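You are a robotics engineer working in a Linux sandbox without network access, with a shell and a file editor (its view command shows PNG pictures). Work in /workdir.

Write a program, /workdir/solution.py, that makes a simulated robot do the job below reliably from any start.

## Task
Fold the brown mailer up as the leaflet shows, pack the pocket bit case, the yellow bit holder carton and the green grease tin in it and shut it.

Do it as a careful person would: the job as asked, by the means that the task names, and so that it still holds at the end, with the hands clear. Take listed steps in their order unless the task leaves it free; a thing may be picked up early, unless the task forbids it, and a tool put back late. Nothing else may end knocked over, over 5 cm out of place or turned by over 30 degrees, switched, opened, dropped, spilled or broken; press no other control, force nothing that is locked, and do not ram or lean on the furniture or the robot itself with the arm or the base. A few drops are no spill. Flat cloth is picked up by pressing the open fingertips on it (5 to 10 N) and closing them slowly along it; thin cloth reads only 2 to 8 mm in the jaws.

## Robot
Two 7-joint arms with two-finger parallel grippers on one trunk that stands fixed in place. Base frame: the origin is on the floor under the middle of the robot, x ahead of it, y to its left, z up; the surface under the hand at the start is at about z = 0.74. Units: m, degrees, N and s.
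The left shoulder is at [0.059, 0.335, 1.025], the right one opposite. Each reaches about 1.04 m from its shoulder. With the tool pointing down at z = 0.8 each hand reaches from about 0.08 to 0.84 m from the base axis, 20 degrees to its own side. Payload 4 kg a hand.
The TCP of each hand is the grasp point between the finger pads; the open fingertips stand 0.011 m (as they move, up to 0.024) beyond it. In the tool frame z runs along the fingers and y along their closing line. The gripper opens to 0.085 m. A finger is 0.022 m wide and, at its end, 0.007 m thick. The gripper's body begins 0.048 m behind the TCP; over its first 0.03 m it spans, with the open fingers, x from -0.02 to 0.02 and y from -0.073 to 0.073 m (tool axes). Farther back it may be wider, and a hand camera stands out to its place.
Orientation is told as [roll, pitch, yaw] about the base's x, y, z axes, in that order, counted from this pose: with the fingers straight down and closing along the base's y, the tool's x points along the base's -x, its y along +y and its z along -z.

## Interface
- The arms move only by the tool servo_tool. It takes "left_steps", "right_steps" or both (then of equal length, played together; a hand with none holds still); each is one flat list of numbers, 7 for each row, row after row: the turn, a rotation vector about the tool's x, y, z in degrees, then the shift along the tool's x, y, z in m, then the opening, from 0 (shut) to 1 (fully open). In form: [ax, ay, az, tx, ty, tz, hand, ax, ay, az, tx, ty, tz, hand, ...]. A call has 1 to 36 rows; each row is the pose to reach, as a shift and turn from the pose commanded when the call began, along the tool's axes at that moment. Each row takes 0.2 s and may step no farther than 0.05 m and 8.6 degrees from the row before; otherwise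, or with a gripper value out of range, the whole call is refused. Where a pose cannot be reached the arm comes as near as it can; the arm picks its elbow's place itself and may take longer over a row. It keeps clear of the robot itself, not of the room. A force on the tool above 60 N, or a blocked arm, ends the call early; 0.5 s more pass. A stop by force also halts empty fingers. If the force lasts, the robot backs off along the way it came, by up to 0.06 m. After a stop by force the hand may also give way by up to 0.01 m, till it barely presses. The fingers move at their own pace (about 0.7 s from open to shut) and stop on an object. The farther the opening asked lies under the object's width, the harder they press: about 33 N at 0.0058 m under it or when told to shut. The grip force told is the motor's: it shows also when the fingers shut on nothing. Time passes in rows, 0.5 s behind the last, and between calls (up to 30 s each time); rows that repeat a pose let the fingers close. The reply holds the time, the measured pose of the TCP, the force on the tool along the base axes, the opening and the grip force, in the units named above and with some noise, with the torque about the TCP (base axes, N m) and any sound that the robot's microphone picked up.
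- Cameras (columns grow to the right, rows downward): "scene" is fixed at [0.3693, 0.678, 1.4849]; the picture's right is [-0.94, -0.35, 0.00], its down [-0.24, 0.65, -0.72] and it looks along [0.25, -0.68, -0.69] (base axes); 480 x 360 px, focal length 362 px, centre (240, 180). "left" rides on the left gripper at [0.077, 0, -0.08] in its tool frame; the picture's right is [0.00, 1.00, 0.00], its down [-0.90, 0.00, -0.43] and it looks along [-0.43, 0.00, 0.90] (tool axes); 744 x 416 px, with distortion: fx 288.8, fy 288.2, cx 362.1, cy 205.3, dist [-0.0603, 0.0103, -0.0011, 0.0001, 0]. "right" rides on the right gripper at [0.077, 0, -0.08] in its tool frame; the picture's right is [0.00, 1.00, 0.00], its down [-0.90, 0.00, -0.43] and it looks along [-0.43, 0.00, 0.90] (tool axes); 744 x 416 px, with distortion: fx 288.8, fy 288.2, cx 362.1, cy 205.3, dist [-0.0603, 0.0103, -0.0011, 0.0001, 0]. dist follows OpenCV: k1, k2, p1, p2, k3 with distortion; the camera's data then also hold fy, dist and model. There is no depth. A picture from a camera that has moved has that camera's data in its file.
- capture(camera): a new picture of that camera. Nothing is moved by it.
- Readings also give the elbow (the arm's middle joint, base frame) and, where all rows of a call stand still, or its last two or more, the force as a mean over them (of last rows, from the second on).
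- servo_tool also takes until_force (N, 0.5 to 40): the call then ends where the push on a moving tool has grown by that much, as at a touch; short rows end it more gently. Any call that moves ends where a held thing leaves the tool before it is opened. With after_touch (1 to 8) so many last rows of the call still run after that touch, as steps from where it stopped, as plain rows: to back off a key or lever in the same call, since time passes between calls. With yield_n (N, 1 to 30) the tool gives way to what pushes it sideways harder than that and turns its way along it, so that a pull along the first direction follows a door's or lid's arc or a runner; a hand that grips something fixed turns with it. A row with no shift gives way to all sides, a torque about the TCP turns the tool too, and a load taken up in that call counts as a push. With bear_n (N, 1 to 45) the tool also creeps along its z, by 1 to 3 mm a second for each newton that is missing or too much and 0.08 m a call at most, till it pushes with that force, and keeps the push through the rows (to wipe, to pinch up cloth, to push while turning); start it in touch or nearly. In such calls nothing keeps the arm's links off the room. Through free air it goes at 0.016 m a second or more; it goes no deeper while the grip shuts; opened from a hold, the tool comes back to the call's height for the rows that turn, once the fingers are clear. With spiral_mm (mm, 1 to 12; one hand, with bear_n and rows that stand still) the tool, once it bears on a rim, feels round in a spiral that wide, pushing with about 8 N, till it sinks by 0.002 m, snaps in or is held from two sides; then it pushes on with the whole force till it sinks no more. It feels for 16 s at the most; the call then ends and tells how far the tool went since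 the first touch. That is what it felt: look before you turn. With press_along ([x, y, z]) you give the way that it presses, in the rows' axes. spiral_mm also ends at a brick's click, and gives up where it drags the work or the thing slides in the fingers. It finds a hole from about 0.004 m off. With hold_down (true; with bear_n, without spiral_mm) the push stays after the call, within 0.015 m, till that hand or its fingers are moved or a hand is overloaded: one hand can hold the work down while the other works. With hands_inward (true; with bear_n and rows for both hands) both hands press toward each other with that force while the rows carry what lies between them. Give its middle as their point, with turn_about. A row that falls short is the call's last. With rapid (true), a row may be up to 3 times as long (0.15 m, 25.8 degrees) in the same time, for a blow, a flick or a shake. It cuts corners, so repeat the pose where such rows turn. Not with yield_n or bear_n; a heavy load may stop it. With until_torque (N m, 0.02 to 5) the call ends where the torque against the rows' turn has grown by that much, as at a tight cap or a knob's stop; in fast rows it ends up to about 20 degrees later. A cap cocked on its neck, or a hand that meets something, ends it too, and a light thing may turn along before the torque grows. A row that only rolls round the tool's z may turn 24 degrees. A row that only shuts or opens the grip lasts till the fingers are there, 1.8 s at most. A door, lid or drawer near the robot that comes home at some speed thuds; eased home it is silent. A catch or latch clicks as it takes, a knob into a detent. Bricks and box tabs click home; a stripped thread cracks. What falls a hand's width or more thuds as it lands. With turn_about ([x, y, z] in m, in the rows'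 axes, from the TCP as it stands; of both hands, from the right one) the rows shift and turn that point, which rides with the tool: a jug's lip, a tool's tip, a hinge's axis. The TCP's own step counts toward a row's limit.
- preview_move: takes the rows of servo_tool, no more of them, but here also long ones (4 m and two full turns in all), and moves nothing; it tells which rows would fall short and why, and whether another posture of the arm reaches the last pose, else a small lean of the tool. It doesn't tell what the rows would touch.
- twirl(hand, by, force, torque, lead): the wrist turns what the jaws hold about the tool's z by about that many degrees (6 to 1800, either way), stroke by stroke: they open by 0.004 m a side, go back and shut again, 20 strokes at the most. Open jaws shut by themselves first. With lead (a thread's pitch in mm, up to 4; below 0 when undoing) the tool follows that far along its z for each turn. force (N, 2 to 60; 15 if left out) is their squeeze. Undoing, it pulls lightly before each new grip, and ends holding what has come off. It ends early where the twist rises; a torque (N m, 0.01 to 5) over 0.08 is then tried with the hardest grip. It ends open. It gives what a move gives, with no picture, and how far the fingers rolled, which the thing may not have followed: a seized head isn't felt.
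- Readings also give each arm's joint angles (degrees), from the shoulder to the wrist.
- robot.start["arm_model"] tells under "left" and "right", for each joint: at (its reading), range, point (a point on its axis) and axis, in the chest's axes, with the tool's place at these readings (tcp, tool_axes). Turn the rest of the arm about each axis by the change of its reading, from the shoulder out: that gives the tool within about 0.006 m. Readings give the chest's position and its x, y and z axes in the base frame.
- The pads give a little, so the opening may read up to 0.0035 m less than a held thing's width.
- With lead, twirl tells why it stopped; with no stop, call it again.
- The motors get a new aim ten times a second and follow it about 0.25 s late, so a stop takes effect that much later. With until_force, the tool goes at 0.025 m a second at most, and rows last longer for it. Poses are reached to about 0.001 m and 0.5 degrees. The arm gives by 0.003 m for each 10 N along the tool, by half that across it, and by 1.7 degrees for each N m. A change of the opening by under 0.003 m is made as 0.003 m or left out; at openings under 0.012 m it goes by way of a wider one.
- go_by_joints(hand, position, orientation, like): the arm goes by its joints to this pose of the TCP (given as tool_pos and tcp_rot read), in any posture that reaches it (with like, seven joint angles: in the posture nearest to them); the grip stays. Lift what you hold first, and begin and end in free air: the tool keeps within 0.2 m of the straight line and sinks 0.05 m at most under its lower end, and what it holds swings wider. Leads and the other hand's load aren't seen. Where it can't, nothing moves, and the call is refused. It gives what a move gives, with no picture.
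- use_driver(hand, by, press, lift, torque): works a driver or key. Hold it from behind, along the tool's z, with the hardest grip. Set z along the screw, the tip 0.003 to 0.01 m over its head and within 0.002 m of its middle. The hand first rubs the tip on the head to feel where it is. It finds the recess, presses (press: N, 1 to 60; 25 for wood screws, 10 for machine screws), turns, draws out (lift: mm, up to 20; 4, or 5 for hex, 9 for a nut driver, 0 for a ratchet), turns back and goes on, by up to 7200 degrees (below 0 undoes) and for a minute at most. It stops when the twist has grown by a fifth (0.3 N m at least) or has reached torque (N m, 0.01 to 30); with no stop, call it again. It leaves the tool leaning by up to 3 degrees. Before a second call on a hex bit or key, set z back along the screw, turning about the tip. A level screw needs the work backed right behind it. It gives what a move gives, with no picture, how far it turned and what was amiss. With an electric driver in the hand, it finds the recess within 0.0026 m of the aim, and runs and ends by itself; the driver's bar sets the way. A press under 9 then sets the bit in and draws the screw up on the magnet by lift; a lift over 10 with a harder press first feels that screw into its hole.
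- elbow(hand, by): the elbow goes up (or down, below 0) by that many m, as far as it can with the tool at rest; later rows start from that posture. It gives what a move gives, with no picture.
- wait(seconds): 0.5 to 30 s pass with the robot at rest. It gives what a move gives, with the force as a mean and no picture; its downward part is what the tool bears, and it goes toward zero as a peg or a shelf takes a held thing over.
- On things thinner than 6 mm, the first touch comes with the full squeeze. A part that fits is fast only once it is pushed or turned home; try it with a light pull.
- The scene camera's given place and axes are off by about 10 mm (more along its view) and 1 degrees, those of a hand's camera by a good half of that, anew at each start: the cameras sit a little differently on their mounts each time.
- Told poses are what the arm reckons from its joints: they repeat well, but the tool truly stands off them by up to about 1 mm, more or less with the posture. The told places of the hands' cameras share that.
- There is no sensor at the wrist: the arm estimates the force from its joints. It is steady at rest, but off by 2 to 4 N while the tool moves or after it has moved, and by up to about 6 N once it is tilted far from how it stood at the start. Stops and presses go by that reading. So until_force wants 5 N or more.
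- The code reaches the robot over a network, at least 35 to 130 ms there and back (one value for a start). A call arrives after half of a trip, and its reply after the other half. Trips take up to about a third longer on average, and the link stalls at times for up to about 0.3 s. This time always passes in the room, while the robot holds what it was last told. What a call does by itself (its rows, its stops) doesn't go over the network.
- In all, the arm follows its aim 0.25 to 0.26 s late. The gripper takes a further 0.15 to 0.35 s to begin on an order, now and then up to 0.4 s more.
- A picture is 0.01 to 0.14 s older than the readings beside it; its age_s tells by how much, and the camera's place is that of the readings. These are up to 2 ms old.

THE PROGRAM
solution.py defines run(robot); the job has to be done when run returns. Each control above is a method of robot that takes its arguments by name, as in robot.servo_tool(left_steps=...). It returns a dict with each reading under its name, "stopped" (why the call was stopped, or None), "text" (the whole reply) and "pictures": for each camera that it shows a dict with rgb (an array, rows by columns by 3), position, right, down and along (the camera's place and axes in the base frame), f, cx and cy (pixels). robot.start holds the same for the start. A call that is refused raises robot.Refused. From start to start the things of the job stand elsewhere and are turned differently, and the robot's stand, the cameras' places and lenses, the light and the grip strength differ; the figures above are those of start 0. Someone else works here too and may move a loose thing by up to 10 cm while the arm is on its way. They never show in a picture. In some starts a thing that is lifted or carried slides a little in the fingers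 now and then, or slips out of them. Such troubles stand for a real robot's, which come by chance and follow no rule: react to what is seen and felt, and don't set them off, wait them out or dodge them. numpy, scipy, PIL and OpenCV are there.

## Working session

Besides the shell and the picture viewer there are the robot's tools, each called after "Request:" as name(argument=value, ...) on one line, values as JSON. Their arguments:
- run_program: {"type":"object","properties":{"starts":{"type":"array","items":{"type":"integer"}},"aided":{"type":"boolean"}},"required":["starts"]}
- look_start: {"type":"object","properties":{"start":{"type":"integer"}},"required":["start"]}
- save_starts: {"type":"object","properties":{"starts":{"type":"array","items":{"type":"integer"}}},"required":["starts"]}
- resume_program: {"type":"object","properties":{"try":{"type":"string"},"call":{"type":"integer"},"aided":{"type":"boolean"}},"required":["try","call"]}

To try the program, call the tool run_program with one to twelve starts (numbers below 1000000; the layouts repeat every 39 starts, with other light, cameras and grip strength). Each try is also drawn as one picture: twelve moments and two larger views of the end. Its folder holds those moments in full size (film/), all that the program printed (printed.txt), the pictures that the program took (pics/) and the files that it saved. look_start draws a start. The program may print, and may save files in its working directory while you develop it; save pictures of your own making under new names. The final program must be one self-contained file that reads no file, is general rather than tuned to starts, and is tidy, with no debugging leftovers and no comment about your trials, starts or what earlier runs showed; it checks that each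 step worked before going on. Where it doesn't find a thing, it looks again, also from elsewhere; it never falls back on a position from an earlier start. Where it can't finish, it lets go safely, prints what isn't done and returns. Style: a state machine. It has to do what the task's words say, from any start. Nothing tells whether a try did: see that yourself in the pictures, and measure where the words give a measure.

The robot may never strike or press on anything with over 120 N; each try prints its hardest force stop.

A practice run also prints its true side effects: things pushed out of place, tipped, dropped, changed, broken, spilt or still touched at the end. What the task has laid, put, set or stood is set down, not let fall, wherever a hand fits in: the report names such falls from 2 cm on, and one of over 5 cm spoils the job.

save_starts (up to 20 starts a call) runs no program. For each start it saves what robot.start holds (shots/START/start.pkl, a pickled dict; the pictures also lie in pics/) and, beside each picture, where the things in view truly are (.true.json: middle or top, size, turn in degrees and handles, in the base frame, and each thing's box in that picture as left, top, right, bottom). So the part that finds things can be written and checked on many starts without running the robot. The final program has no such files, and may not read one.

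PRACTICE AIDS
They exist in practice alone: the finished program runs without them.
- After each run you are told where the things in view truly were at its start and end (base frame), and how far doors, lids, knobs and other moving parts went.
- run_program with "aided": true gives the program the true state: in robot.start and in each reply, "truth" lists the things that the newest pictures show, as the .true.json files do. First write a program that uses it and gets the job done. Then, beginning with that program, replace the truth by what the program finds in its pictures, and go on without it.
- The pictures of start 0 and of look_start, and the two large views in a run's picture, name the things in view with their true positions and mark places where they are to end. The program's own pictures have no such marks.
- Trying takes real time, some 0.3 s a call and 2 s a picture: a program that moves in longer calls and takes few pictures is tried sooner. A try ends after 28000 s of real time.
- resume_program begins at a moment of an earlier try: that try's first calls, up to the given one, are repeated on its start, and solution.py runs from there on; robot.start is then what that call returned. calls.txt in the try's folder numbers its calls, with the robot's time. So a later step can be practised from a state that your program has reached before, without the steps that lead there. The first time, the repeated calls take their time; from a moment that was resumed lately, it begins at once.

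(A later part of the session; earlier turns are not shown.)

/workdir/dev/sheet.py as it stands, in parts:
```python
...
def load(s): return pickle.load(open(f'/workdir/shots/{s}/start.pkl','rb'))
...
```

```bash
cd /workdir && ls && ls dev dev/src && cat dev/mk.sh
```

```text
__pycache__
dev
pics
runs
shots
solution.py
start0
view
dev:
base.py
cam.py
kin.py
layouts.json
layouts.py
mk.sh
mont.py
sheet.py
src
x1.py
x2.py
x3.py
xa.py
xa_033.py

dev/src:
10_motion.py
80_dev.py
81_edges.py
#!/bin/bash
# usage: dev/mk.sh experiment.py
cd /workdir; cat dev/src/[1-8]*.py "$@" > solution.py; python3 -m py_compile solution.py && wc -l solution.py
```

```bash
cd /workdir && cat dev/src/10_motion.py && cat dev/src/80_dev.py && cat dev/src/81_edges.py | head -30
```

```text
import cv2
import numpy as np
from scipy.spatial.transform import Rotation

LEFT, RIGHT = -1, 1
NAME = {LEFT: "left", RIGHT: "right"}
TABLE = 740.0
OPEN = 85.0
DOWN = np.diag([-1.0, 1.0, -1.0])


class Trouble(Exception):
    """A step did not work."""


def vec(*values):
    return np.array(values, float)


def rot(axis, degrees):
    return Rotation.from_euler(axis, degrees, degrees=True).as_matrix()


def sin(degrees):
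    return np.sin(np.radians(degrees))


def cos(degrees):
    return np.cos(np.radians(degrees))


def tip_depth(gap):
    """How far the fingertips stand beyond the TCP at this opening."""
    return 24.3 - 57.15 * (1 - np.sqrt(1 - (gap / 114.3 - 0.0924) ** 2))


class Frame:
    """A frame on the table: X to the right, Y away from the robot, z up."""

    def __init__(self, x, y, yaw):
        self.x, self.y, self.yaw = x, y, yaw
        self.origin, self.axes = vec(x, y, TABLE), rot("z", yaw)

    def point(self, *local):
        return self.origin + self.axes @ vec(*local)

    def local(self, point):
        return (np.asarray(point) - self.origin) @ self.axes

    def pose(self, side, at, gap, out=0, back=0, turn=0, swing=0, spot=(0, 0)):
        """Hand pose with its fingertips at a point whose X counts toward the hand's own side.

        The upright hand has its camera toward the front. It is turned (camera inward at 90),
        leant outward, leant back and swung about the vertical, in that order. The spot
        (toward the camera, along the closing line toward the hand's own side) picks the
        point of the fingertips that is placed."""
        axes = (self.axes @ rot("z", side * swing) @ rot("x", -back) @ rot("y", side * out)
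                @ rot("z", 90 - side * turn) @ DOWN)
        tip = vec(spot[0], -side * spot[1], tip_depth(gap))
        return self.point(side * at[0], at[1], at[2]) - axes @ tip, axes, gap


class Arms:
    """Moves both hands through poses (TCP, tool axes, opening) given in the base frame."""

    def __init__(self, robot):
        self.robot, self.reply = robot, robot.start
        self.aim = {}
        for side in NAME:
            gap = self.gap(side)
            self.aim[side] = (*self.measured(side), 0.0 if gap < 4 else min(gap, OPEN))

    def measured(self, side):
        name = NAME[side]
        return 1000 * vec(*self.reply[name + "_tool_pos"]), rot("xyz", self.reply[name + "_tcp_rot"]) @ DOWN

    def gap(self, side):
        return 1000 * self.reply[NAME[side] + "_width"]

    def force(self, side):
        return vec(*self.reply[NAME[side] + "_force"])

    def sync(self, side):
        self.aim[side] = (*self.measured(side), self.aim[side][2])

    def rows(self, side, poses, step):
        rows, (p0, r0, g0) = [], self.aim[side]
        for p1, r1, g1 in poses:
            turn = Rotation.from_matrix(r0.T @ r1).as_rotvec()
            count = int(np.ceil(max(np.linalg.norm(p1 - p0) / step, np.degrees(np.linalg.norm(turn)) / 8.3, 1) - 1e-6))
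            for part in np.arange(1, count + 1) / count:
                rows.append((p0 + part * (p1 - p0), r0 @ Rotation.from_rotvec(part * turn).as_matrix(), g0 + part * (g1 - g0)))
            p0, r0, g0 = p1, r1, g1
        return rows

    def play(self, paths, step=45.0, **options):
        """Runs the paths of one or both hands together and tells why they ended early, or None."""
        rows = {side: self.rows(side, poses, step) for side, poses in paths.items()}
        count = max(map(len, rows.values()))
        for first in range(0, count, 36):
            steps = {}
            for side, path in rows.items():
                p0, r0, _ = self.aim[side]
                part = (path + path[-1:] * count)[first:min(first + 36, count)]
                steps[NAME[side] + "_steps"] = [
                    round(float(value), 6) for p, r, gap in part
                    for value in (*Rotation.from_matrix(r0.T @ r).as_rotvec(degrees=True), *(p - p0) @ r0 / 1000, gap / OPEN)]
                self.aim[side] = part[-1]
            self.reply = self.robot.servo_tool(**steps, **options)
            ended = self.reply["stopped"] or next((line for line in self.reply["text"].split("\n") if "reach" in line), None)
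            if ended or "bear_n" in options:
                for side in rows:
                    self.sync(side)
            if ended:
                return ended
        return None

    def go(self, side, *poses, step=45.0, **options):
        return self.play({side: poses}, step, **options)

    def shifted(self, side, shift, gap=None):
        p, r, now = self.aim[side]
        return p + shift, r, now if gap is None else gap

    def grip(self, side, gap):
        self.go(side, self.shifted(side, 0, gap))

    def downward(self, side):
        return [float(value) for value in -self.aim[side][1][2]]

    def press(self, side, force):
        """Presses down and keeps pressing while the other hand works."""
        self.go(side, *[self.aim[side]] * 6, bear_n=force, hold_down=True, press_along=self.downward(side))

    def lift(self, side, height):
        """Takes a pressing hand straight up into free air."""
        goal = self.shifted(side, vec(0, 0, height))
        if self.go(side, goal, step=25):
            self.go(side, goal, step=25)
        self.sync(side)

    def wait(self, seconds):
        self.reply = self.robot.wait(seconds=seconds)


import pickle, time
SHORT = {'front wall':'F','back wall':'B','lid':'LID','tuck flap':'T','left front ear':'lfe','left back ear':'lbe','right front ear':'rfe','right back ear':'rbe','left outer wall':'lo','left wall top':'lt','left inner wall':'li','right outer wall':'ro','right wall top':'rt','right inner wall':'ri','left lid wing':'lw','right lid wing':'rw'}
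class DevArms(Arms):
    hide = ()
    def __init__(s, robot):
        super().__init__(robot); s.log = []; s.known = {}; s.f = None; s.note()
    def note(s, reply=None):
        t = (reply or s.reply).get('truth', [])
        if isinstance(t, dict): t = t.get('things', t)
        s.fresh = {x['name']: x for x in t}; s.known.update(s.fresh)
    def play(s, paths, step=45.0, **o):
        e = super().play(paths, step, **o); s.note()
        if e and 'held thing' not in e and 'until_force' not in o:
            print('   ENDED', [NAME[k] for k in paths], str(e)[:260]); s.st('fail', list(paths)[0]); raise SystemExit
        snd = [l for l in s.reply['text'].split('\n') if 'click' in l or 'thud' in l or 'crack' in l or 'sound' in l.lower()]
        if snd: print('   SOUND', snd)
        return e
    def wait(s, t):
        super().wait(t); s.note()
    def true_frame(s):
        m = s.known['brown mailer']; s.f = Frame(m['centre'][0] * 1000, m['centre'][1] * 1000, m['yaw']); return s.f
    def angles(s): return {v: s.known['brown mailer ' + k]['now'] for k, v in SHORT.items() if 'brown mailer ' + k in s.known}
    def st(s, tag, side=None):
        m = s.known['brown mailer']; f = s.f
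        a = ' '.join(f"{v}{'=' if 'brown mailer '+k in s.fresh else '~'}{s.known['brown mailer '+k]['now']:.0f}" for k, v in SHORT.items() if 'brown mailer ' + k in s.known and abs(s.known['brown mailer '+k]['now']) > 1.5 and v not in s.hide)
        h = ''
        if side:
            p, R = s.measured(side); h = f"{NAME[side][0]} tip {f.local(p + R[:, 2] * tip_depth(min(85, s.gap(side)))).round(0)} g{s.gap(side):.0f} F{(s.force(side) @ f.axes).round(0)} e{1000 * s.reply[NAME[side] + '_elbow'][2]:.0f}"
        print(f"[{len(s.log)}] {tag} t={s.reply['t']:.0f} {h} m={f.local(vec(*m['centre']) * 1000).round(0)} {m['yaw'] - f.yaw:.0f} {m['tilt']} | {a}".replace('.', '').replace('  ', ' '))
        s.log.append(dict(tag=tag, hands={k: (*s.measured(k), s.gap(k)) for k in NAME}, known=dict(s.known), f=(f.x, f.y, f.yaw), q={k: s.reply[NAME[k] + '_joint angles'] for k in NAME}))
        pickle.dump(s.log, open('log.pkl', 'wb'))
    def cap(s, cam):
        r = s.robot.capture(camera=cam); s.note(r); return r['pictures'][cam]
EDGES = [(589, 17, 450), (518, -30, 400), (545, 2, 400), (600, 86, 450), (613, 48, 400), (537, 25, 400), (540, 36, 400), (528, -25, 400), (487, 11, 400), (596, 27, 450), (559, 102, 450), (566, -179, 400), (591, 38, 450), (550, 40, 450), (552, -58, 450), (477, -59, 350), (507, -52, 400), (561, -5, 450), (565, -1, 400), (612, 33, 450), (522, 84, 400), (560, -155, 400), (541, -7, 400), (567, -32, 400), (568, 92, 450), (436, 14, 300), (500, 30, 400), (382, -81, 300), (601, 41, 450), (500, -129, 400), (564, -47, 400), (616, 98, 450), (519, 31, 400), (539, 1, 400), (572, -107, 400), (584, 40, 400), (531, 46, 400), (566, -29, 450), (582, 8, 450)]
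def true_edge(f): return min(EDGES, key=lambda e: abs(e[0] - f.x) + abs(e[1] - f.y))[2]
```

```bash
cd /workdir && cat dev/xa.py && cat dev/x3.py
```

```text
def park(side): return vec(450, -side * 380, 990), rot('z', -side * 45) @ DOWN, 0

def slide(a, side, shift):
    a.go(side, a.shifted(side, shift), step=12, bear_n=15, press_along=a.downward(side))

def drag(a, now, goal, at=40):
    turn = (goal.yaw - now.yaw + 180) % 360 - 180
    p0, p1 = now.point(0, at, 0), goal.point(0, at, 0)
    p1 = p1 + (p1 - p0) * (0.08 + 3 / np.linalg.norm(p1 - p0))
    def pose(p, yaw, z): return p + vec(0, 0, z + 11), rot('z', yaw) @ DOWN, 85
    a.go(RIGHT, pose(p0, -45 - turn / 2, 60), pose(p0, -45 - turn / 2, 6))
    a.go(RIGHT, *[a.aim[RIGHT]] * 3, bear_n=15)
    z = a.aim[RIGHT][0][2] - TABLE - 11
    a.go(RIGHT, pose(p1, -45 + turn / 2, z), step=12, bear_n=15)
    a.lift(RIGHT, 40)

def lid_pose(f, th, x=58):
    h = 11 * abs(cos(th)) + 13 * abs(sin(th)) + 1.4
    return f.pose(LEFT, (x, 51.5 + 178 * cos(th) + h * sin(th), 1.4 + 178 * sin(th) - h * cos(th)), 0, out=72, turn=90, swing=np.interp(th, [70, 140], [0, 25]))

def front_pose(f, th, x=65):
    t = 30
    d, n = vec(-cos(th), sin(th)), vec(-sin(th), -cos(th))
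    q = vec(-51.5, 1.4) + 57.5 * d + 1.4 * n - np.interp(th, [0, 35], [28, 12]) * (vec(-sin(t), cos(t)) if th < 90 - t else d)
    return f.pose(LEFT, (x, *q), 0, back=-t, spot=(-11, 0))

def arc(a, side, pose, lo, hi, by=6, say=True, **o):
    a.go(side, *[pose(t) for t in np.linspace(lo, hi, int(abs(hi - lo) / by) + 2)], **o)
    if say: a.st(hi, side)

def walls(a):
    f = a.true_frame(); edge = true_edge(f)
    a.go(LEFT, park(LEFT))
    goal = Frame(edge + 38, 0, -90)
    for k in range(4):
        drag(a, f, goal); f = a.true_frame(); print('drag', f.x - goal.x, f.y, f.yaw)
        if np.hypot(f.x - goal.x, f.y - goal.y) < 6 and abs(f.yaw + 90) < 2.5: break
    P = f.pose; lever = 91 + edge - f.x
    a.play({LEFT: [P(LEFT, (160, 220, 100), 0, out=72, turn=90)], RIGHT: [P(RIGHT, (0, -102, 40), 85), P(RIGHT, (0, -102, 6), 85)]})
    a.go(RIGHT, P(RIGHT, (0, -102, 3 - lever * 0.42), 85), step=5); a.st('seesaw', RIGHT)
    a.go(LEFT, lid_pose(f, 19, 130), lid_pose(f, 19))
    a.go(RIGHT, P(RIGHT, (0, -102, 0), 85), step=5); a.go(RIGHT, P(RIGHT, (0, -102, 50), 85))
    hold = lambda z: P(RIGHT, (-10, -15, z), 85, back=-15, spot=(11, 0))
    a.go(RIGHT, hold(50), hold(20)); a.go(RIGHT, hold(4), step=5); a.press(RIGHT, 30); a.st('hold', RIGHT)
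    f = a.true_frame(); P = f.pose; lid = lambda t: lid_pose(f, t)
    arc(a, LEFT, lid, 20, 102); arc(a, LEFT, lid, 102, 32); a.go(LEFT, lid_pose(f, 32, 140))
    slide(a, RIGHT, vec(edge + 88 - f.x, 0, 0)); a.lift(RIGHT, 70); a.st('slid'); f = a.true_frame(); P = f.pose; print('edge', f.x - edge)
    a.play({RIGHT: [P(RIGHT, (180, 0, 70), 80, out=35, turn=90, spot=(-11, 0)), P(RIGHT, (180, 5, 7), 80, out=35, turn=90, spot=(-11, 0))], LEFT: [lid_pose(f, 30, 140), lid_pose(f, 30)]}); a.press(RIGHT, 40)
    f = a.true_frame(); P = f.pose
    arc(a, LEFT, lid, 30, 146); a.wait(9)
    arc(a, LEFT, lid, 146, 62); a.go(LEFT, lid_pose(f, 62, 170))
    a.lift(RIGHT, 80); f = a.true_frame(); P = f.pose
    hold = lambda z: P(RIGHT, (45, 16, z), 85, back=-10, spot=(11, 0))
    a.play({RIGHT: [P(RIGHT, (160, -20, 80), 85, back=-10), hold(60), hold(7)], LEFT: [P(LEFT, (230, 0, 150), 0, out=20, turn=45), P(LEFT, (140, -120, 100), 0, back=-10)]})
    a.press(RIGHT, 40); f = a.true_frame(); P = f.pose
    p0 = front_pose(f, 0); away = f.axes @ vec(0, -10, 0)
    a.go(LEFT, (p0[0] + away * 2 + vec(0, 0, 70), p0[1], 0), (p0[0] + away * 2, p0[1], 0), (p0[0] + away, p0[1], 0))
    front = lambda t: front_pose(f, t)
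    arc(a, LEFT, front, 0, 167, step=8); a.wait(9); arc(a, LEFT, front, 167, 75, step=15)
    a.go(LEFT, a.shifted(LEFT, vec(0, 0, 70)), park(LEFT))
    slide(a, RIGHT, vec(max(505, edge + 90) - f.x, 0, 0)); a.lift(RIGHT, 90); a.st('walls done', RIGHT)

def wall_grip(f, s, gap, rise=0, lean=1):
    return f.pose(s, (35 + rise * 0.5, -51.5 - (20 + rise) * sin(lean), 1.4 + (20 + rise) * cos(lean)), gap, out=35, back=-lean, turn=90)

def take_wall(a, s):
    f = a.true_frame()
    a.go(s, wall_grip(f, s, 40, 90), wall_grip(f, s, 40)); a.go(s, *[wall_grip(f, s, 0)] * 4); a.press(s, 10); a.st('gripped', s)

def leave_wall(a, s):
    a.grip(s, 40); a.go(s, a.shifted(s, vec(0, -s * 45, 90))); a.sync(s)

def ear_pose(f, s, end, phi, rho=36, lean=6):
    h = 1.4 + 11 * abs(cos(phi)) + 4 * abs(sin(phi))
    x, inward = 95 + rho * cos(phi) + h * sin(phi), rho * sin(phi) - h * cos(phi)
    return f.pose(s, (x, end * (51.5 + 20 * sin(lean) - inward), 19), 0, out=45, swing=np.interp(phi, [90, 150], [0, -15]) * (end > 0))

def ears(a, s, top=150):
    for end in (1, -1):
        f = a.true_frame(); ear = lambda t: ear_pose(f, s, end, t, lean=6 if end > 0 else 0); lo = -22 if end > 0 else -50
        a.go(s, f.pose(s, (190, end * 20, 90), 0, out=45), f.pose(s, (180, 80 if end > 0 else -105, 40), 0, out=45), ear(lo))
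        arc(a, s, ear, lo, top, by=10); a.wait(2); arc(a, s, ear, top, 55, by=12, say=False)
        a.go(s, a.shifted(s, vec(0, -s * 50, 50)))

def raise_flap(a, s):
    f = a.true_frame()
    pad = lambda x, z, out=12: f.pose(s, (x, -24, z), 85, out=out, spot=(0, 42.5))
    a.go(s, pad(227, 50), pad(227, 8))
    a.go(s, pad(226, -0.5), pad(214, -0.5), pad(212, 10), pad(207, 20, 16), pad(199, 30, 24), step=3.5)
    a.go(s, pad(187, 42, 32), pad(180, 48, 36), step=6); a.st('up', s)
    a.go(s, pad(215, 45, 30), pad(235, 80, 30)); a.st('let go', s)

def roll(a, s):
    f = a.true_frame(); Y = -14
    inner = lambda x, z, gap=22, out=46: f.pose(s, (x, Y, z), gap, out=out, spot=(0, -gap / 2))
    a.go(s, f.pose(s, (290, Y, 90), 0, out=30), inner(240, 30, 0), inner(235, 8, 0), inner(205, 8, 0))
    a.go(s, inner(185, 25, 0), inner(172, 40, 0), inner(155, 55, 10), inner(130, 70), inner(105, 76), step=10)
    a.go(s, inner(92, 77), inner(83, 70, 22, 35), inner(79, 60, 22, 18), inner(79.5, 50, 21, 4), inner(80, 42, 21, 0), step=3); a.st('roll', s)
    a.wait(2)
    mid = lambda z, gap: f.pose(s, (94.9, Y, z), gap)
    a.go(s, inner(80, 21, 21, 0), step=4); a.st('roll', s)
    a.go(s, *[inner(100.5 - g, 21, g, 0) for g in (19, 17, 15, 13)], *[mid(21, 0)] * 6); a.st('pinch', s)
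    for k in range(5):
        if a.gap(s) < 10.5: break
        a.wait(0.5)
    a.st('pinch', s)
    a.grip(s, 30); a.go(s, mid(75, 30), *[mid(75, 0)] * 4, mid(64, 0)); a.st('over', s)
    a.press(s, 18); a.st('pressed', s); a.lift(s, 25)

def take_side(a, s):
    f = a.true_frame()
    g = lambda up, gap: f.pose(s, (94.9, -5 - up * sin(30), 30 + up * cos(30)), gap, back=-30)
    a.go(s, g(70, 40), g(70, 40), g(0, 40)); a.go(s, *[g(0, 0)] * 4); a.press(s, 10); a.st('side held', s)

def leave_side(a, s):
    a.grip(s, 40); a.go(s, a.shifted(s, -80 * a.aim[s][1][:, 2])); a.sync(s)

def tuck(a, s, top=112):
    f = a.true_frame()
    g = lambda t, gap, away=0: f.pose(s, (52 + away, 53 - (27 + away * 0.17) * sin(t), 159.5 + (27 + away * 0.17) * cos(t)), gap, out=80, back=-t, turn=270)
    a.go(s, f.pose(s, (220, 0, 200), 50, out=35, turn=160), f.pose(s, (200, 30, 210), 50, out=45, turn=270), g(0, 50, 110), g(0, 50)); a.go(s, *[g(0, 0)] * 4); a.st('tuck held', s)
    arc(a, s, lambda t: g(t, 0), 0, top); a.wait(4); arc(a, s, lambda t: g(t, 0), top, 62, by=8)
    a.grip(s, 30); a.go(s, g(62, 30, 110), f.pose(s, (220, 20, 200), 0, out=45, turn=200), f.pose(s, (220, 60, 170), 0, out=55, turn=90)); a.st('tuck done', s)

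def wing(a, s):
    f = a.true_frame()
    front = lambda x, y, gap: f.pose(s, (x, 52.5 + y, 113), gap, out=80, turn=90, spot=(0, gap / 2))
    def swing(t):
        h = np.interp(t, [0, 60, 110], [13, 7, 2])
        return front(87 + 35 * cos(t) + h * sin(t), -35 * sin(t) + h * cos(t), np.interp(t, [30, 80, 110, 145], [0, 45, 45, 34]))
    a.go(s, front(200, 30, 0), front(170, 30, 0), swing(-25))
    arc(a, s, swing, -25, 90, by=8); arc(a, s, swing, 90, 145, by=8)
    a.go(s, front(54, -12, 20), *[front(54, -1.4, 0)] * 5); a.st('wing pinch', s); a.wait(3); a.st('wing pinch', s)
    a.go(s, front(54, -12, 20), swing(145), swing(145), *[swing(t) for t in (130, 115, 100, 85, 70)], front(190, -35, 45)); a.st('wing done', s)

def top_hold(a, s):
    f = a.true_frame()
    g = lambda z, turn=270: f.pose(s, (103.5 + (z - 62) * 0.6, 0, z), 70, out=22, turn=turn)
    a.go(s, g(230, 90), g(230, 180), g(230), g(63)); a.press(s, 25); a.st('top hold', s)

def lid_hand(f, s, lam, T=112, b=30, gap=None):
    back = np.interp(lam, [0, 20, 62, 90], [0, 0, -27, -15])
    corner = vec(52.5 - 99.8 * sin(lam), 59.7 + 99.8 * cos(lam))
    tip = corner + b * vec(-sin(lam + T), cos(lam + T)) + 1.4 * vec(cos(lam + T), sin(lam + T))
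    n, along = vec(cos(lam), sin(lam)), vec(cos(back), -sin(back))
    span = (1.4 - (tip - corner) @ n) / (along @ n)
    return f.pose(s, (40, *tip), span, back=back, turn=90, spot=(0, span / 2))

def shut(a, s):
    f = a.true_frame()
    p = lid_hand(f, s, 0)
    over = lambda z: f.pose(s, (40, 23, z), 50, turn=90, spot=(0, 25))
    a.go(s, f.pose(s, (190, 10, 230), 50, out=30, turn=90), over(215), over(185)); a.go(s, over(150), lid_hand(f, s, 2), step=6); a.st('v', s)
    for lo, hi in ((2, 18), (18, 35), (35, 55), (55, 68)): arc(a, s, lambda t: lid_hand(f, s, t), lo, hi, by=2.5)
    def push(lam, gap, back): return f.pose(s, (40, 52.5 - 72 * sin(lam) + 1.4 * cos(lam), 59.7 + 72 * cos(lam) + 1.4 * sin(lam)), gap, back=back, turn=90, spot=(0, -gap / 2))
    a.go(s, push(69, 55, -15), push(70, 55, 0)); a.st('let tuck go', s)
    arc(a, s, lambda t: push(t, 55, 0), 70, 88, by=2)
    a.press(s, 15); a.st('shut', s); a.lift(s, 60); a.st('free', s)

def lid_grip(f, s, th, gap, away=0):
    r = 105 + away * 0.5
    return f.pose(s, (76 + away * 0.87, 51.5 + r * cos(th), 1.4 + r * sin(th)), gap, out=60, back=90 - th, turn=90)

def take_lid(a, s):
    f = a.true_frame()
    a.go(s, f.pose(s, (200, 20, 190), 70, out=45, turn=45), lid_grip(f, s, 75, 70, 90), lid_grip(f, s, 75, 70))
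    a.go(s, *[lid_grip(f, s, 75, 0)] * 4); a.st('lid gripped', s)
    arc(a, s, lambda t: lid_grip(f, s, t, 0), 75, 91); a.press(s, 8); a.st('lid held', s)
def run(robot):
    a = DevArms(robot); a.hide = 'lfe lbe rfe rbe lo lt li ro rt ri'.split()
    aside = lambda s: a.go(s, a.f.pose(s, (220, -40, 170), 40, out=35, turn=45))
    tuck(a, RIGHT); wing(a, RIGHT); a.cap('right'); aside(RIGHT); leave_side(a, LEFT); aside(LEFT); take_side(a, RIGHT); wing(a, LEFT); aside(LEFT); a.cap('scene')
    leave_side(a, RIGHT); aside(RIGHT); top_hold(a, LEFT); shut(a, RIGHT); a.cap('right'); a.lift(LEFT, 60); a.wait(10); a.st('end')
```

View /workdir/runs/032_start22/film.png

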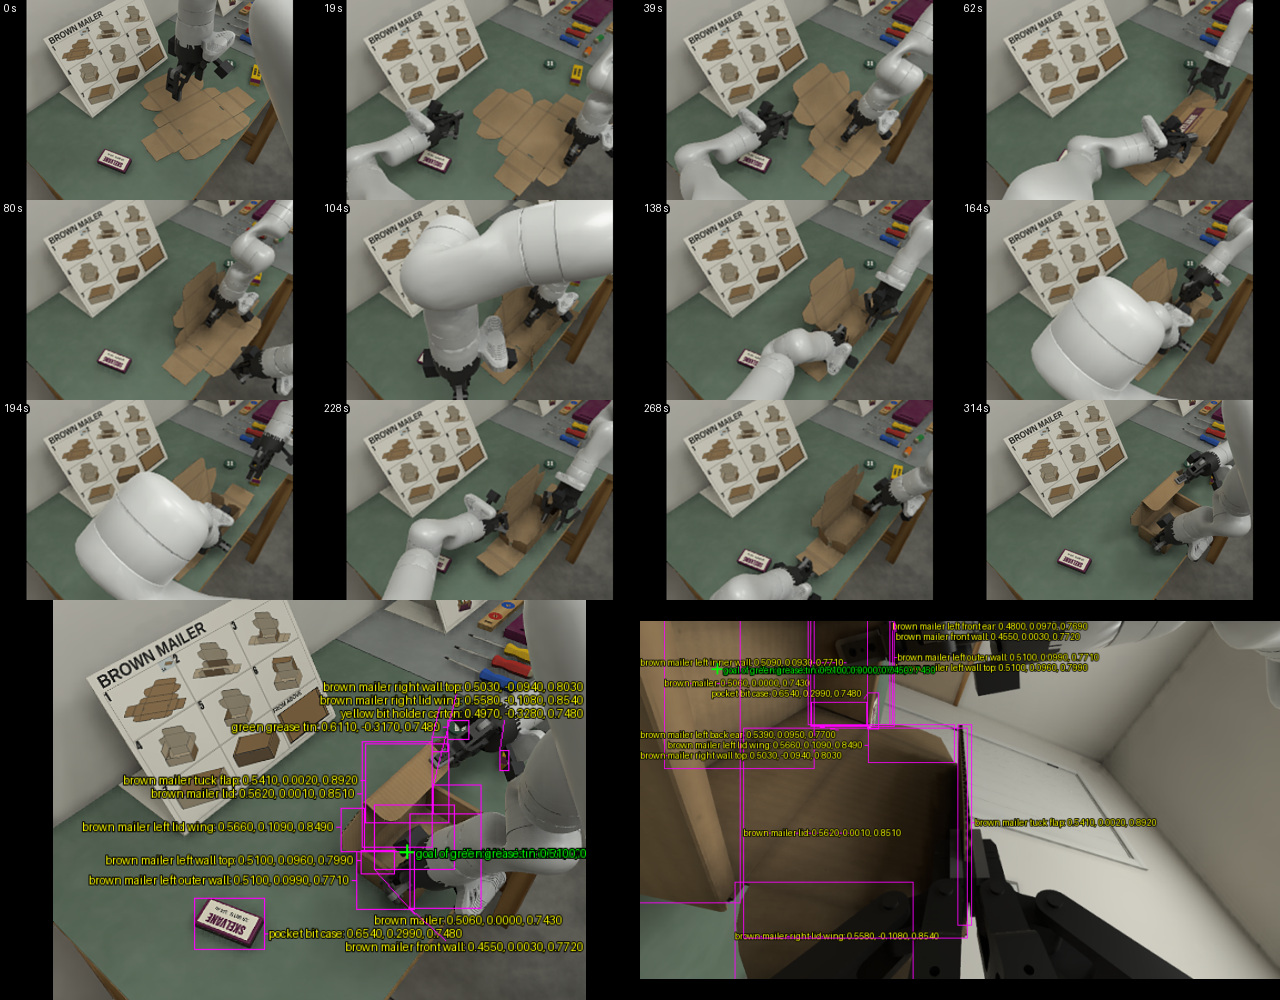

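```bash
cd /workdir && python3 - <<'E'
import json,pickle
L=json.load(open('dev/layouts.json'))
print(type(L), L[0] if isinstance(L,list) else list(L.items())[0])
s=pickle.load(open('shots/22/start.pkl','rb'))
print(s.keys())
t=json.load(open([p for p in __import__('glob').glob('shots/22/pics/*scene.true.json')][0]))
print(json.dumps(t)[:3000])
E
cat dev/cam.py; cat dev/kin.py; ls shots/22/pics; sed -n 1,200p runs/032_start22/calls.txt | tail -40 | cut -c1-150
```

```text
<class 'dict'> ('0', {'edge': 0.45, 'm': [0.589, 0.017, -85.0], 'items': {'pocket bit case': [0.532, 0.337, -11.0], 'yellow bit holder carton': [0.712, -0.355, 133.0], 'green grease tin': [0.851, -0.303, -95.0]}})
dict_keys(['stopped', 'text', 't', 'left_tool_pos', 'left_tcp_rot', 'left_force', 'left_ft_torque', 'left_width', 'left_finger_force', 'left_joint angles', 'left_elbow', 'right_tool_pos', 'right_tcp_rot', 'right_force', 'right_ft_torque', 'right_width', 'right_finger_force', 'right_joint angles', 'right_elbow', 'chest position', 'chest axes', 'pictures', 'arm_model'])
{"time_s": 0.0, "things": [{"name": "brown mailer", "centre": [0.541, -0.007, 0.741], "size": [0.196, 0.103, 0.003], "yaw": -106.0, "tilt": 0, "foot_top_z": [0.74, 0.743], "box": [259, 178, 372, 260]}, {"name": "pocket bit case", "centre": [0.654, 0.299, 0.748], "size": [0.096, 0.048, 0.017], "yaw": 17.0, "tilt": 0, "foot_top_z": [0.74, 0.757], "box": [127, 268, 190, 314]}, {"name": "brown mailer inside", "top": [0.545, -0.008, 0.743], "size": [0.152, 0.076], "yaw": -106.0}, {"name": "yellow bit holder carton", "centre": [0.497, -0.328, 0.748], "size": [0.11, 0.036, 0.016], "yaw": -71.0, "tilt": 0, "foot_top_z": [0.74, 0.756], "box": [402, 116, 423, 156]}, {"name": "green grease tin", "centre": [0.611, -0.317, 0.748], "size": [0.051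, 0.051, 0.016], "yaw": -60.0, "tilt": 0, "foot_top_z": [0.74, 0.756], "box": [361, 107, 378, 125]}, {"name": "brown mailer left front ear", "centre": [0.497, 0.127, 0.741], "handles": [[0.505, 0.143, 0.741]], "moves": "turns", "axis": [0.96, -0.27, 0.0], "pivot": [0.489, 0.106, 0.741], "now": -0.0, "shut_open": [90.0, 0.0], "box": [275, 259, 313, 289]}, {"name": "brown mailer left outer wall", "centre": [0.576, 0.115, 0.741], "moves": "turns", "axis": [0.96, -0.27, 0.0], "pivot": [0.568, 0.087, 0.741], "now": -0.0, "shut_open": [90.0, 0.0], "box": [232, 221, 292, 276]}, {"name": "brown mailer left wall top", "centre": [0.585, 0.146, 0.741], "moves": "turns", "axis": [0.96, -0.27, 0.0], "pivot": [0.584, 0.143, 0.741], "now": -0.0, "shut_open": [90.0, 0.0], "box": [231, 236, 264, 276]}, {"name": "brown mailer left inner wall", "centre": [0.593, 0.177, 0.741], "handles": [[0.599, 0.197, 0.741]], "moves": "turns", "axis": [0.96, -0.27, 0.0], "pivot": [0.586, 0.15, 0.741], "now": -0.0, "shut_open": [90.0, 0.0], "box": [206, 238, 261, 291]}, {"name": "brown mailer left back ear", "centre": [0.649, 0.084, 0.741], "handles": [[0.65, 0.101, 0.741]], "moves": "turns", "axis": [0.96, -0.27, 0.0], "pivot": [0.645, 0.062, 0.741], "now": 0.0, "shut_open": [90.0, 0.0], "box": [228, 202, 259, 230]}, {"name": "brown mailer front wall", "centre": [0.464, 0.015, 0.741], "moves": "turns", "axis": [0.27, 0.96, 0.0], "pivot": [0.491, 0.007, 0.741], "now": 0.0, "shut_open": [90.0, 0.0], "box": [293, 211, 393, 282]}, {"name": "brown mailer back wall", "centre": [0.619, -0.029, 0.741], "moves": "turns", "axis": [-0.27, -0.96, 0.0], "pivot": [0.59, -0.021, 0.741], "now": -0.0, "shut_open": [90.0, 0.0], "box": [242, 161, 335, 220]}, {"name": "brown mailer left lid wing", "centre": [0.724, 0.053,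 0.741], "handles": [[0.739, 0.069, 0.741]], "moves": "turns", "axis": [0.96, -0.27, 0.0], "pivot": [0.717, 0.033, 0.741], "now": 0.0, "shut_open": [90.0, 0.0], "box": [205, 171, 245, 201]}, {"name": "brown mailer right inner wall", "centre": [0.489, -0.191, 0.741], "handles": [[0.483, -0.211, 0.741]], "moves": "turns", "axis": [-0.96, 0.27, 0.0], "pivot": [0.496, -0.164, 0.741], "now": -0.0, "shut_open": [90.0, 0.0], "box": [360, 156, 413, 195]}, {"name
import numpy as np, cv2, json
def loadpic(path):
    d=json.load(open(path[:-4]+'.json')); d['rgb']=cv2.imread(path)[:,:,::-1].copy()
    for k in ('position','right','down','along'): d[k]=np.array(d[k])
    return d
def Kd(p):
    K=np.array([[p['f'],0,p['cx']],[0,p.get('fy',p['f']),p['cy']],[0,0,1.]])
    return K,np.array(p.get('dist',np.zeros(5)),float)
def axes(p): return np.array([p['right'],p['down'],p['along']])
def project(p,X):
    X=np.asarray(X,float); c=(X.reshape(-1,3)-p['position'])@axes(p).T
    K,d=Kd(p); z=np.maximum(c[:,2],1e-4); x=c[:,0]/z; y=c[:,1]/z; r2=x*x+y*y
    f=1+d[0]*r2+d[1]*r2*r2+d[4]*r2**3
    xd=x*f+2*d[2]*x*y+d[3]*(r2+2*x*x); yd=y*f+d[2]*(r2+2*y*y)+2*d[3]*x*y
    return np.stack([K[0,0]*xd+K[0,2],K[1,1]*yd+K[1,2]],1).reshape(X.shape[:-1]+(2,))
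def ray(p,uv):
    K,d=Kd(p); n=cv2.undistortPoints(np.array(uv,float).reshape(-1,1,2),K,d).reshape(-1,2)
    v=np.c_[n,np.ones(len(n))]@axes(p); return v/np.linalg.norm(v,axis=1)[:,None]
def onz(p,uv,z):
    v=ray(p,uv); return p['position']+v*((z-p['position'][2])/v[:,2])[:,None]
def tri(ps,uvs):
    A=np.zeros((3,3)); b=np.zeros(3)
    for p,uv in zip(ps,uvs):
        v=ray(p,uv)[0]; M=np.eye(3)-np.outer(v,v); A+=M; b+=M@p['position']
    return np.linalg.solve(A,b)
def warp(p,X):
    uv=project(p,X).astype(np.float32)
    return cv2.remap(p['rgb'],uv[...,0],uv[...,1],cv2.INTER_CUBIC)
import numpy as np
from scipy.spatial.transform import Rotation as Rot
def _rod(a, t):
    K = np.array([[0, -a[2], a[1]], [a[2], 0, -a[0]], [-a[1], a[0], 0]])
    return np.eye(3) + np.sin(t) * K + (1 - np.cos(t)) * K @ K
class Kin:
    def __init__(s, start, h):
        m = start['arm_model'][h]; c = np.array(start['chest position'])
        s.at = np.array(m['at']); s.lim = np.array(m['range']); s.pt = np.array(m['point']) + c
        s.ax = np.array(m['axis']); s.ax /= np.linalg.norm(s.ax, axis=1)[:, None]
        s.tcp = np.array(m['tcp']) + c; s.R = np.array(m['tool_axes']).T
    def fk(s, q):
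        R = np.eye(3); t = np.zeros(3); P = []; A = []
        for a, p, d in zip(s.ax, s.pt, np.radians(np.array(q) - s.at)):
            P.append(R @ p + t); A.append(R @ a)
            r = _rod(a, d); t = t + R @ (p - r @ p); R = R @ r
        return R @ s.tcp + t, R @ s.R, np.array(P), np.array(A)
    def ik(s, p, R, q, it=60, centre=0.0, margin=0.0):
        q = np.array(q, float)
        mid = s.lim.mean(1); half = (s.lim[:, 1] - s.lim[:, 0]) / 2
        for _ in range(it):
            x, X, P, A = s.fk(q)
            e = np.r_[p - x, 0.3 * Rot.from_matrix(R @ X.T).as_rotvec()]
            if np.linalg.norm(e) < 2e-4 and not centre: break
            J = np.vstack([np.cross(A, x - P).T, 0.3 * A.T])
            Ji = J.T @ np.linalg.inv(J @ J.T + 1e-4 * np.eye(6))
            u = (q - mid) / half
            dq = Ji @ e - centre * (np.eye(7) - Ji @ J) @ (u ** 7)
            q = np.clip(q + np.degrees(dq * min(1, 0.3 / max(np.abs(dq).max(), 1e-9))), s.lim[:, 0] + margin, s.lim[:, 1] - margin)
        x, X, P, A = s.fk(q)
        return q, np.linalg.norm(np.r_[p - x, 0.3 * Rot.from_matrix(R @ X.T).as_rotvec()])
000_left.json
000_left.png
000_left.true.json
000_right.json
000_right.png
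000_right.true.json
000_scene.json
000_scene.png
000_scene.true.json
91 224.8 s servo_tool
92 226.6 s servo_tool
93 228.0 s servo_tool
94 229.2 s servo_tool
95 232.8 s servo_tool
96 236.0 s servo_tool
97 240.4 s servo_tool
98 243.0 s wait
99 244.8 s servo_tool
100 247.9 s servo_tool
101 249.6 s servo_tool
102 252.6 s servo_tool
103 254.4 s servo_tool
104 255.2 s servo_tool
105 257.4 s servo_tool
106 258.8 s servo_tool
107 260.6 s servo_tool
108 262.2 s servo_tool
109 263.4 s servo_tool
110 265.4 s servo_tool
111 268.0 s servo_tool
112 271.2 s servo_tool
113 276.1 s servo_tool
114 278.7 s wait
115 280.5 s servo_tool
116 284.3 s servo_tool
117 286.1 s servo_tool
118 289.1 s servo_tool
119 290.9 s servo_tool
120 292.5 s servo_tool
121 293.5 s servo_tool
122 295.9 s servo_tool
123 297.3 s servo_tool
124 299.1 s servo_tool
125 300.3 s servo_tool
126 301.5 s servo_tool
127 303.9 s servo_tool
128 307.7 s servo_tool
129 309.1 s servo_tool
130 314.1 s servo_tool
```

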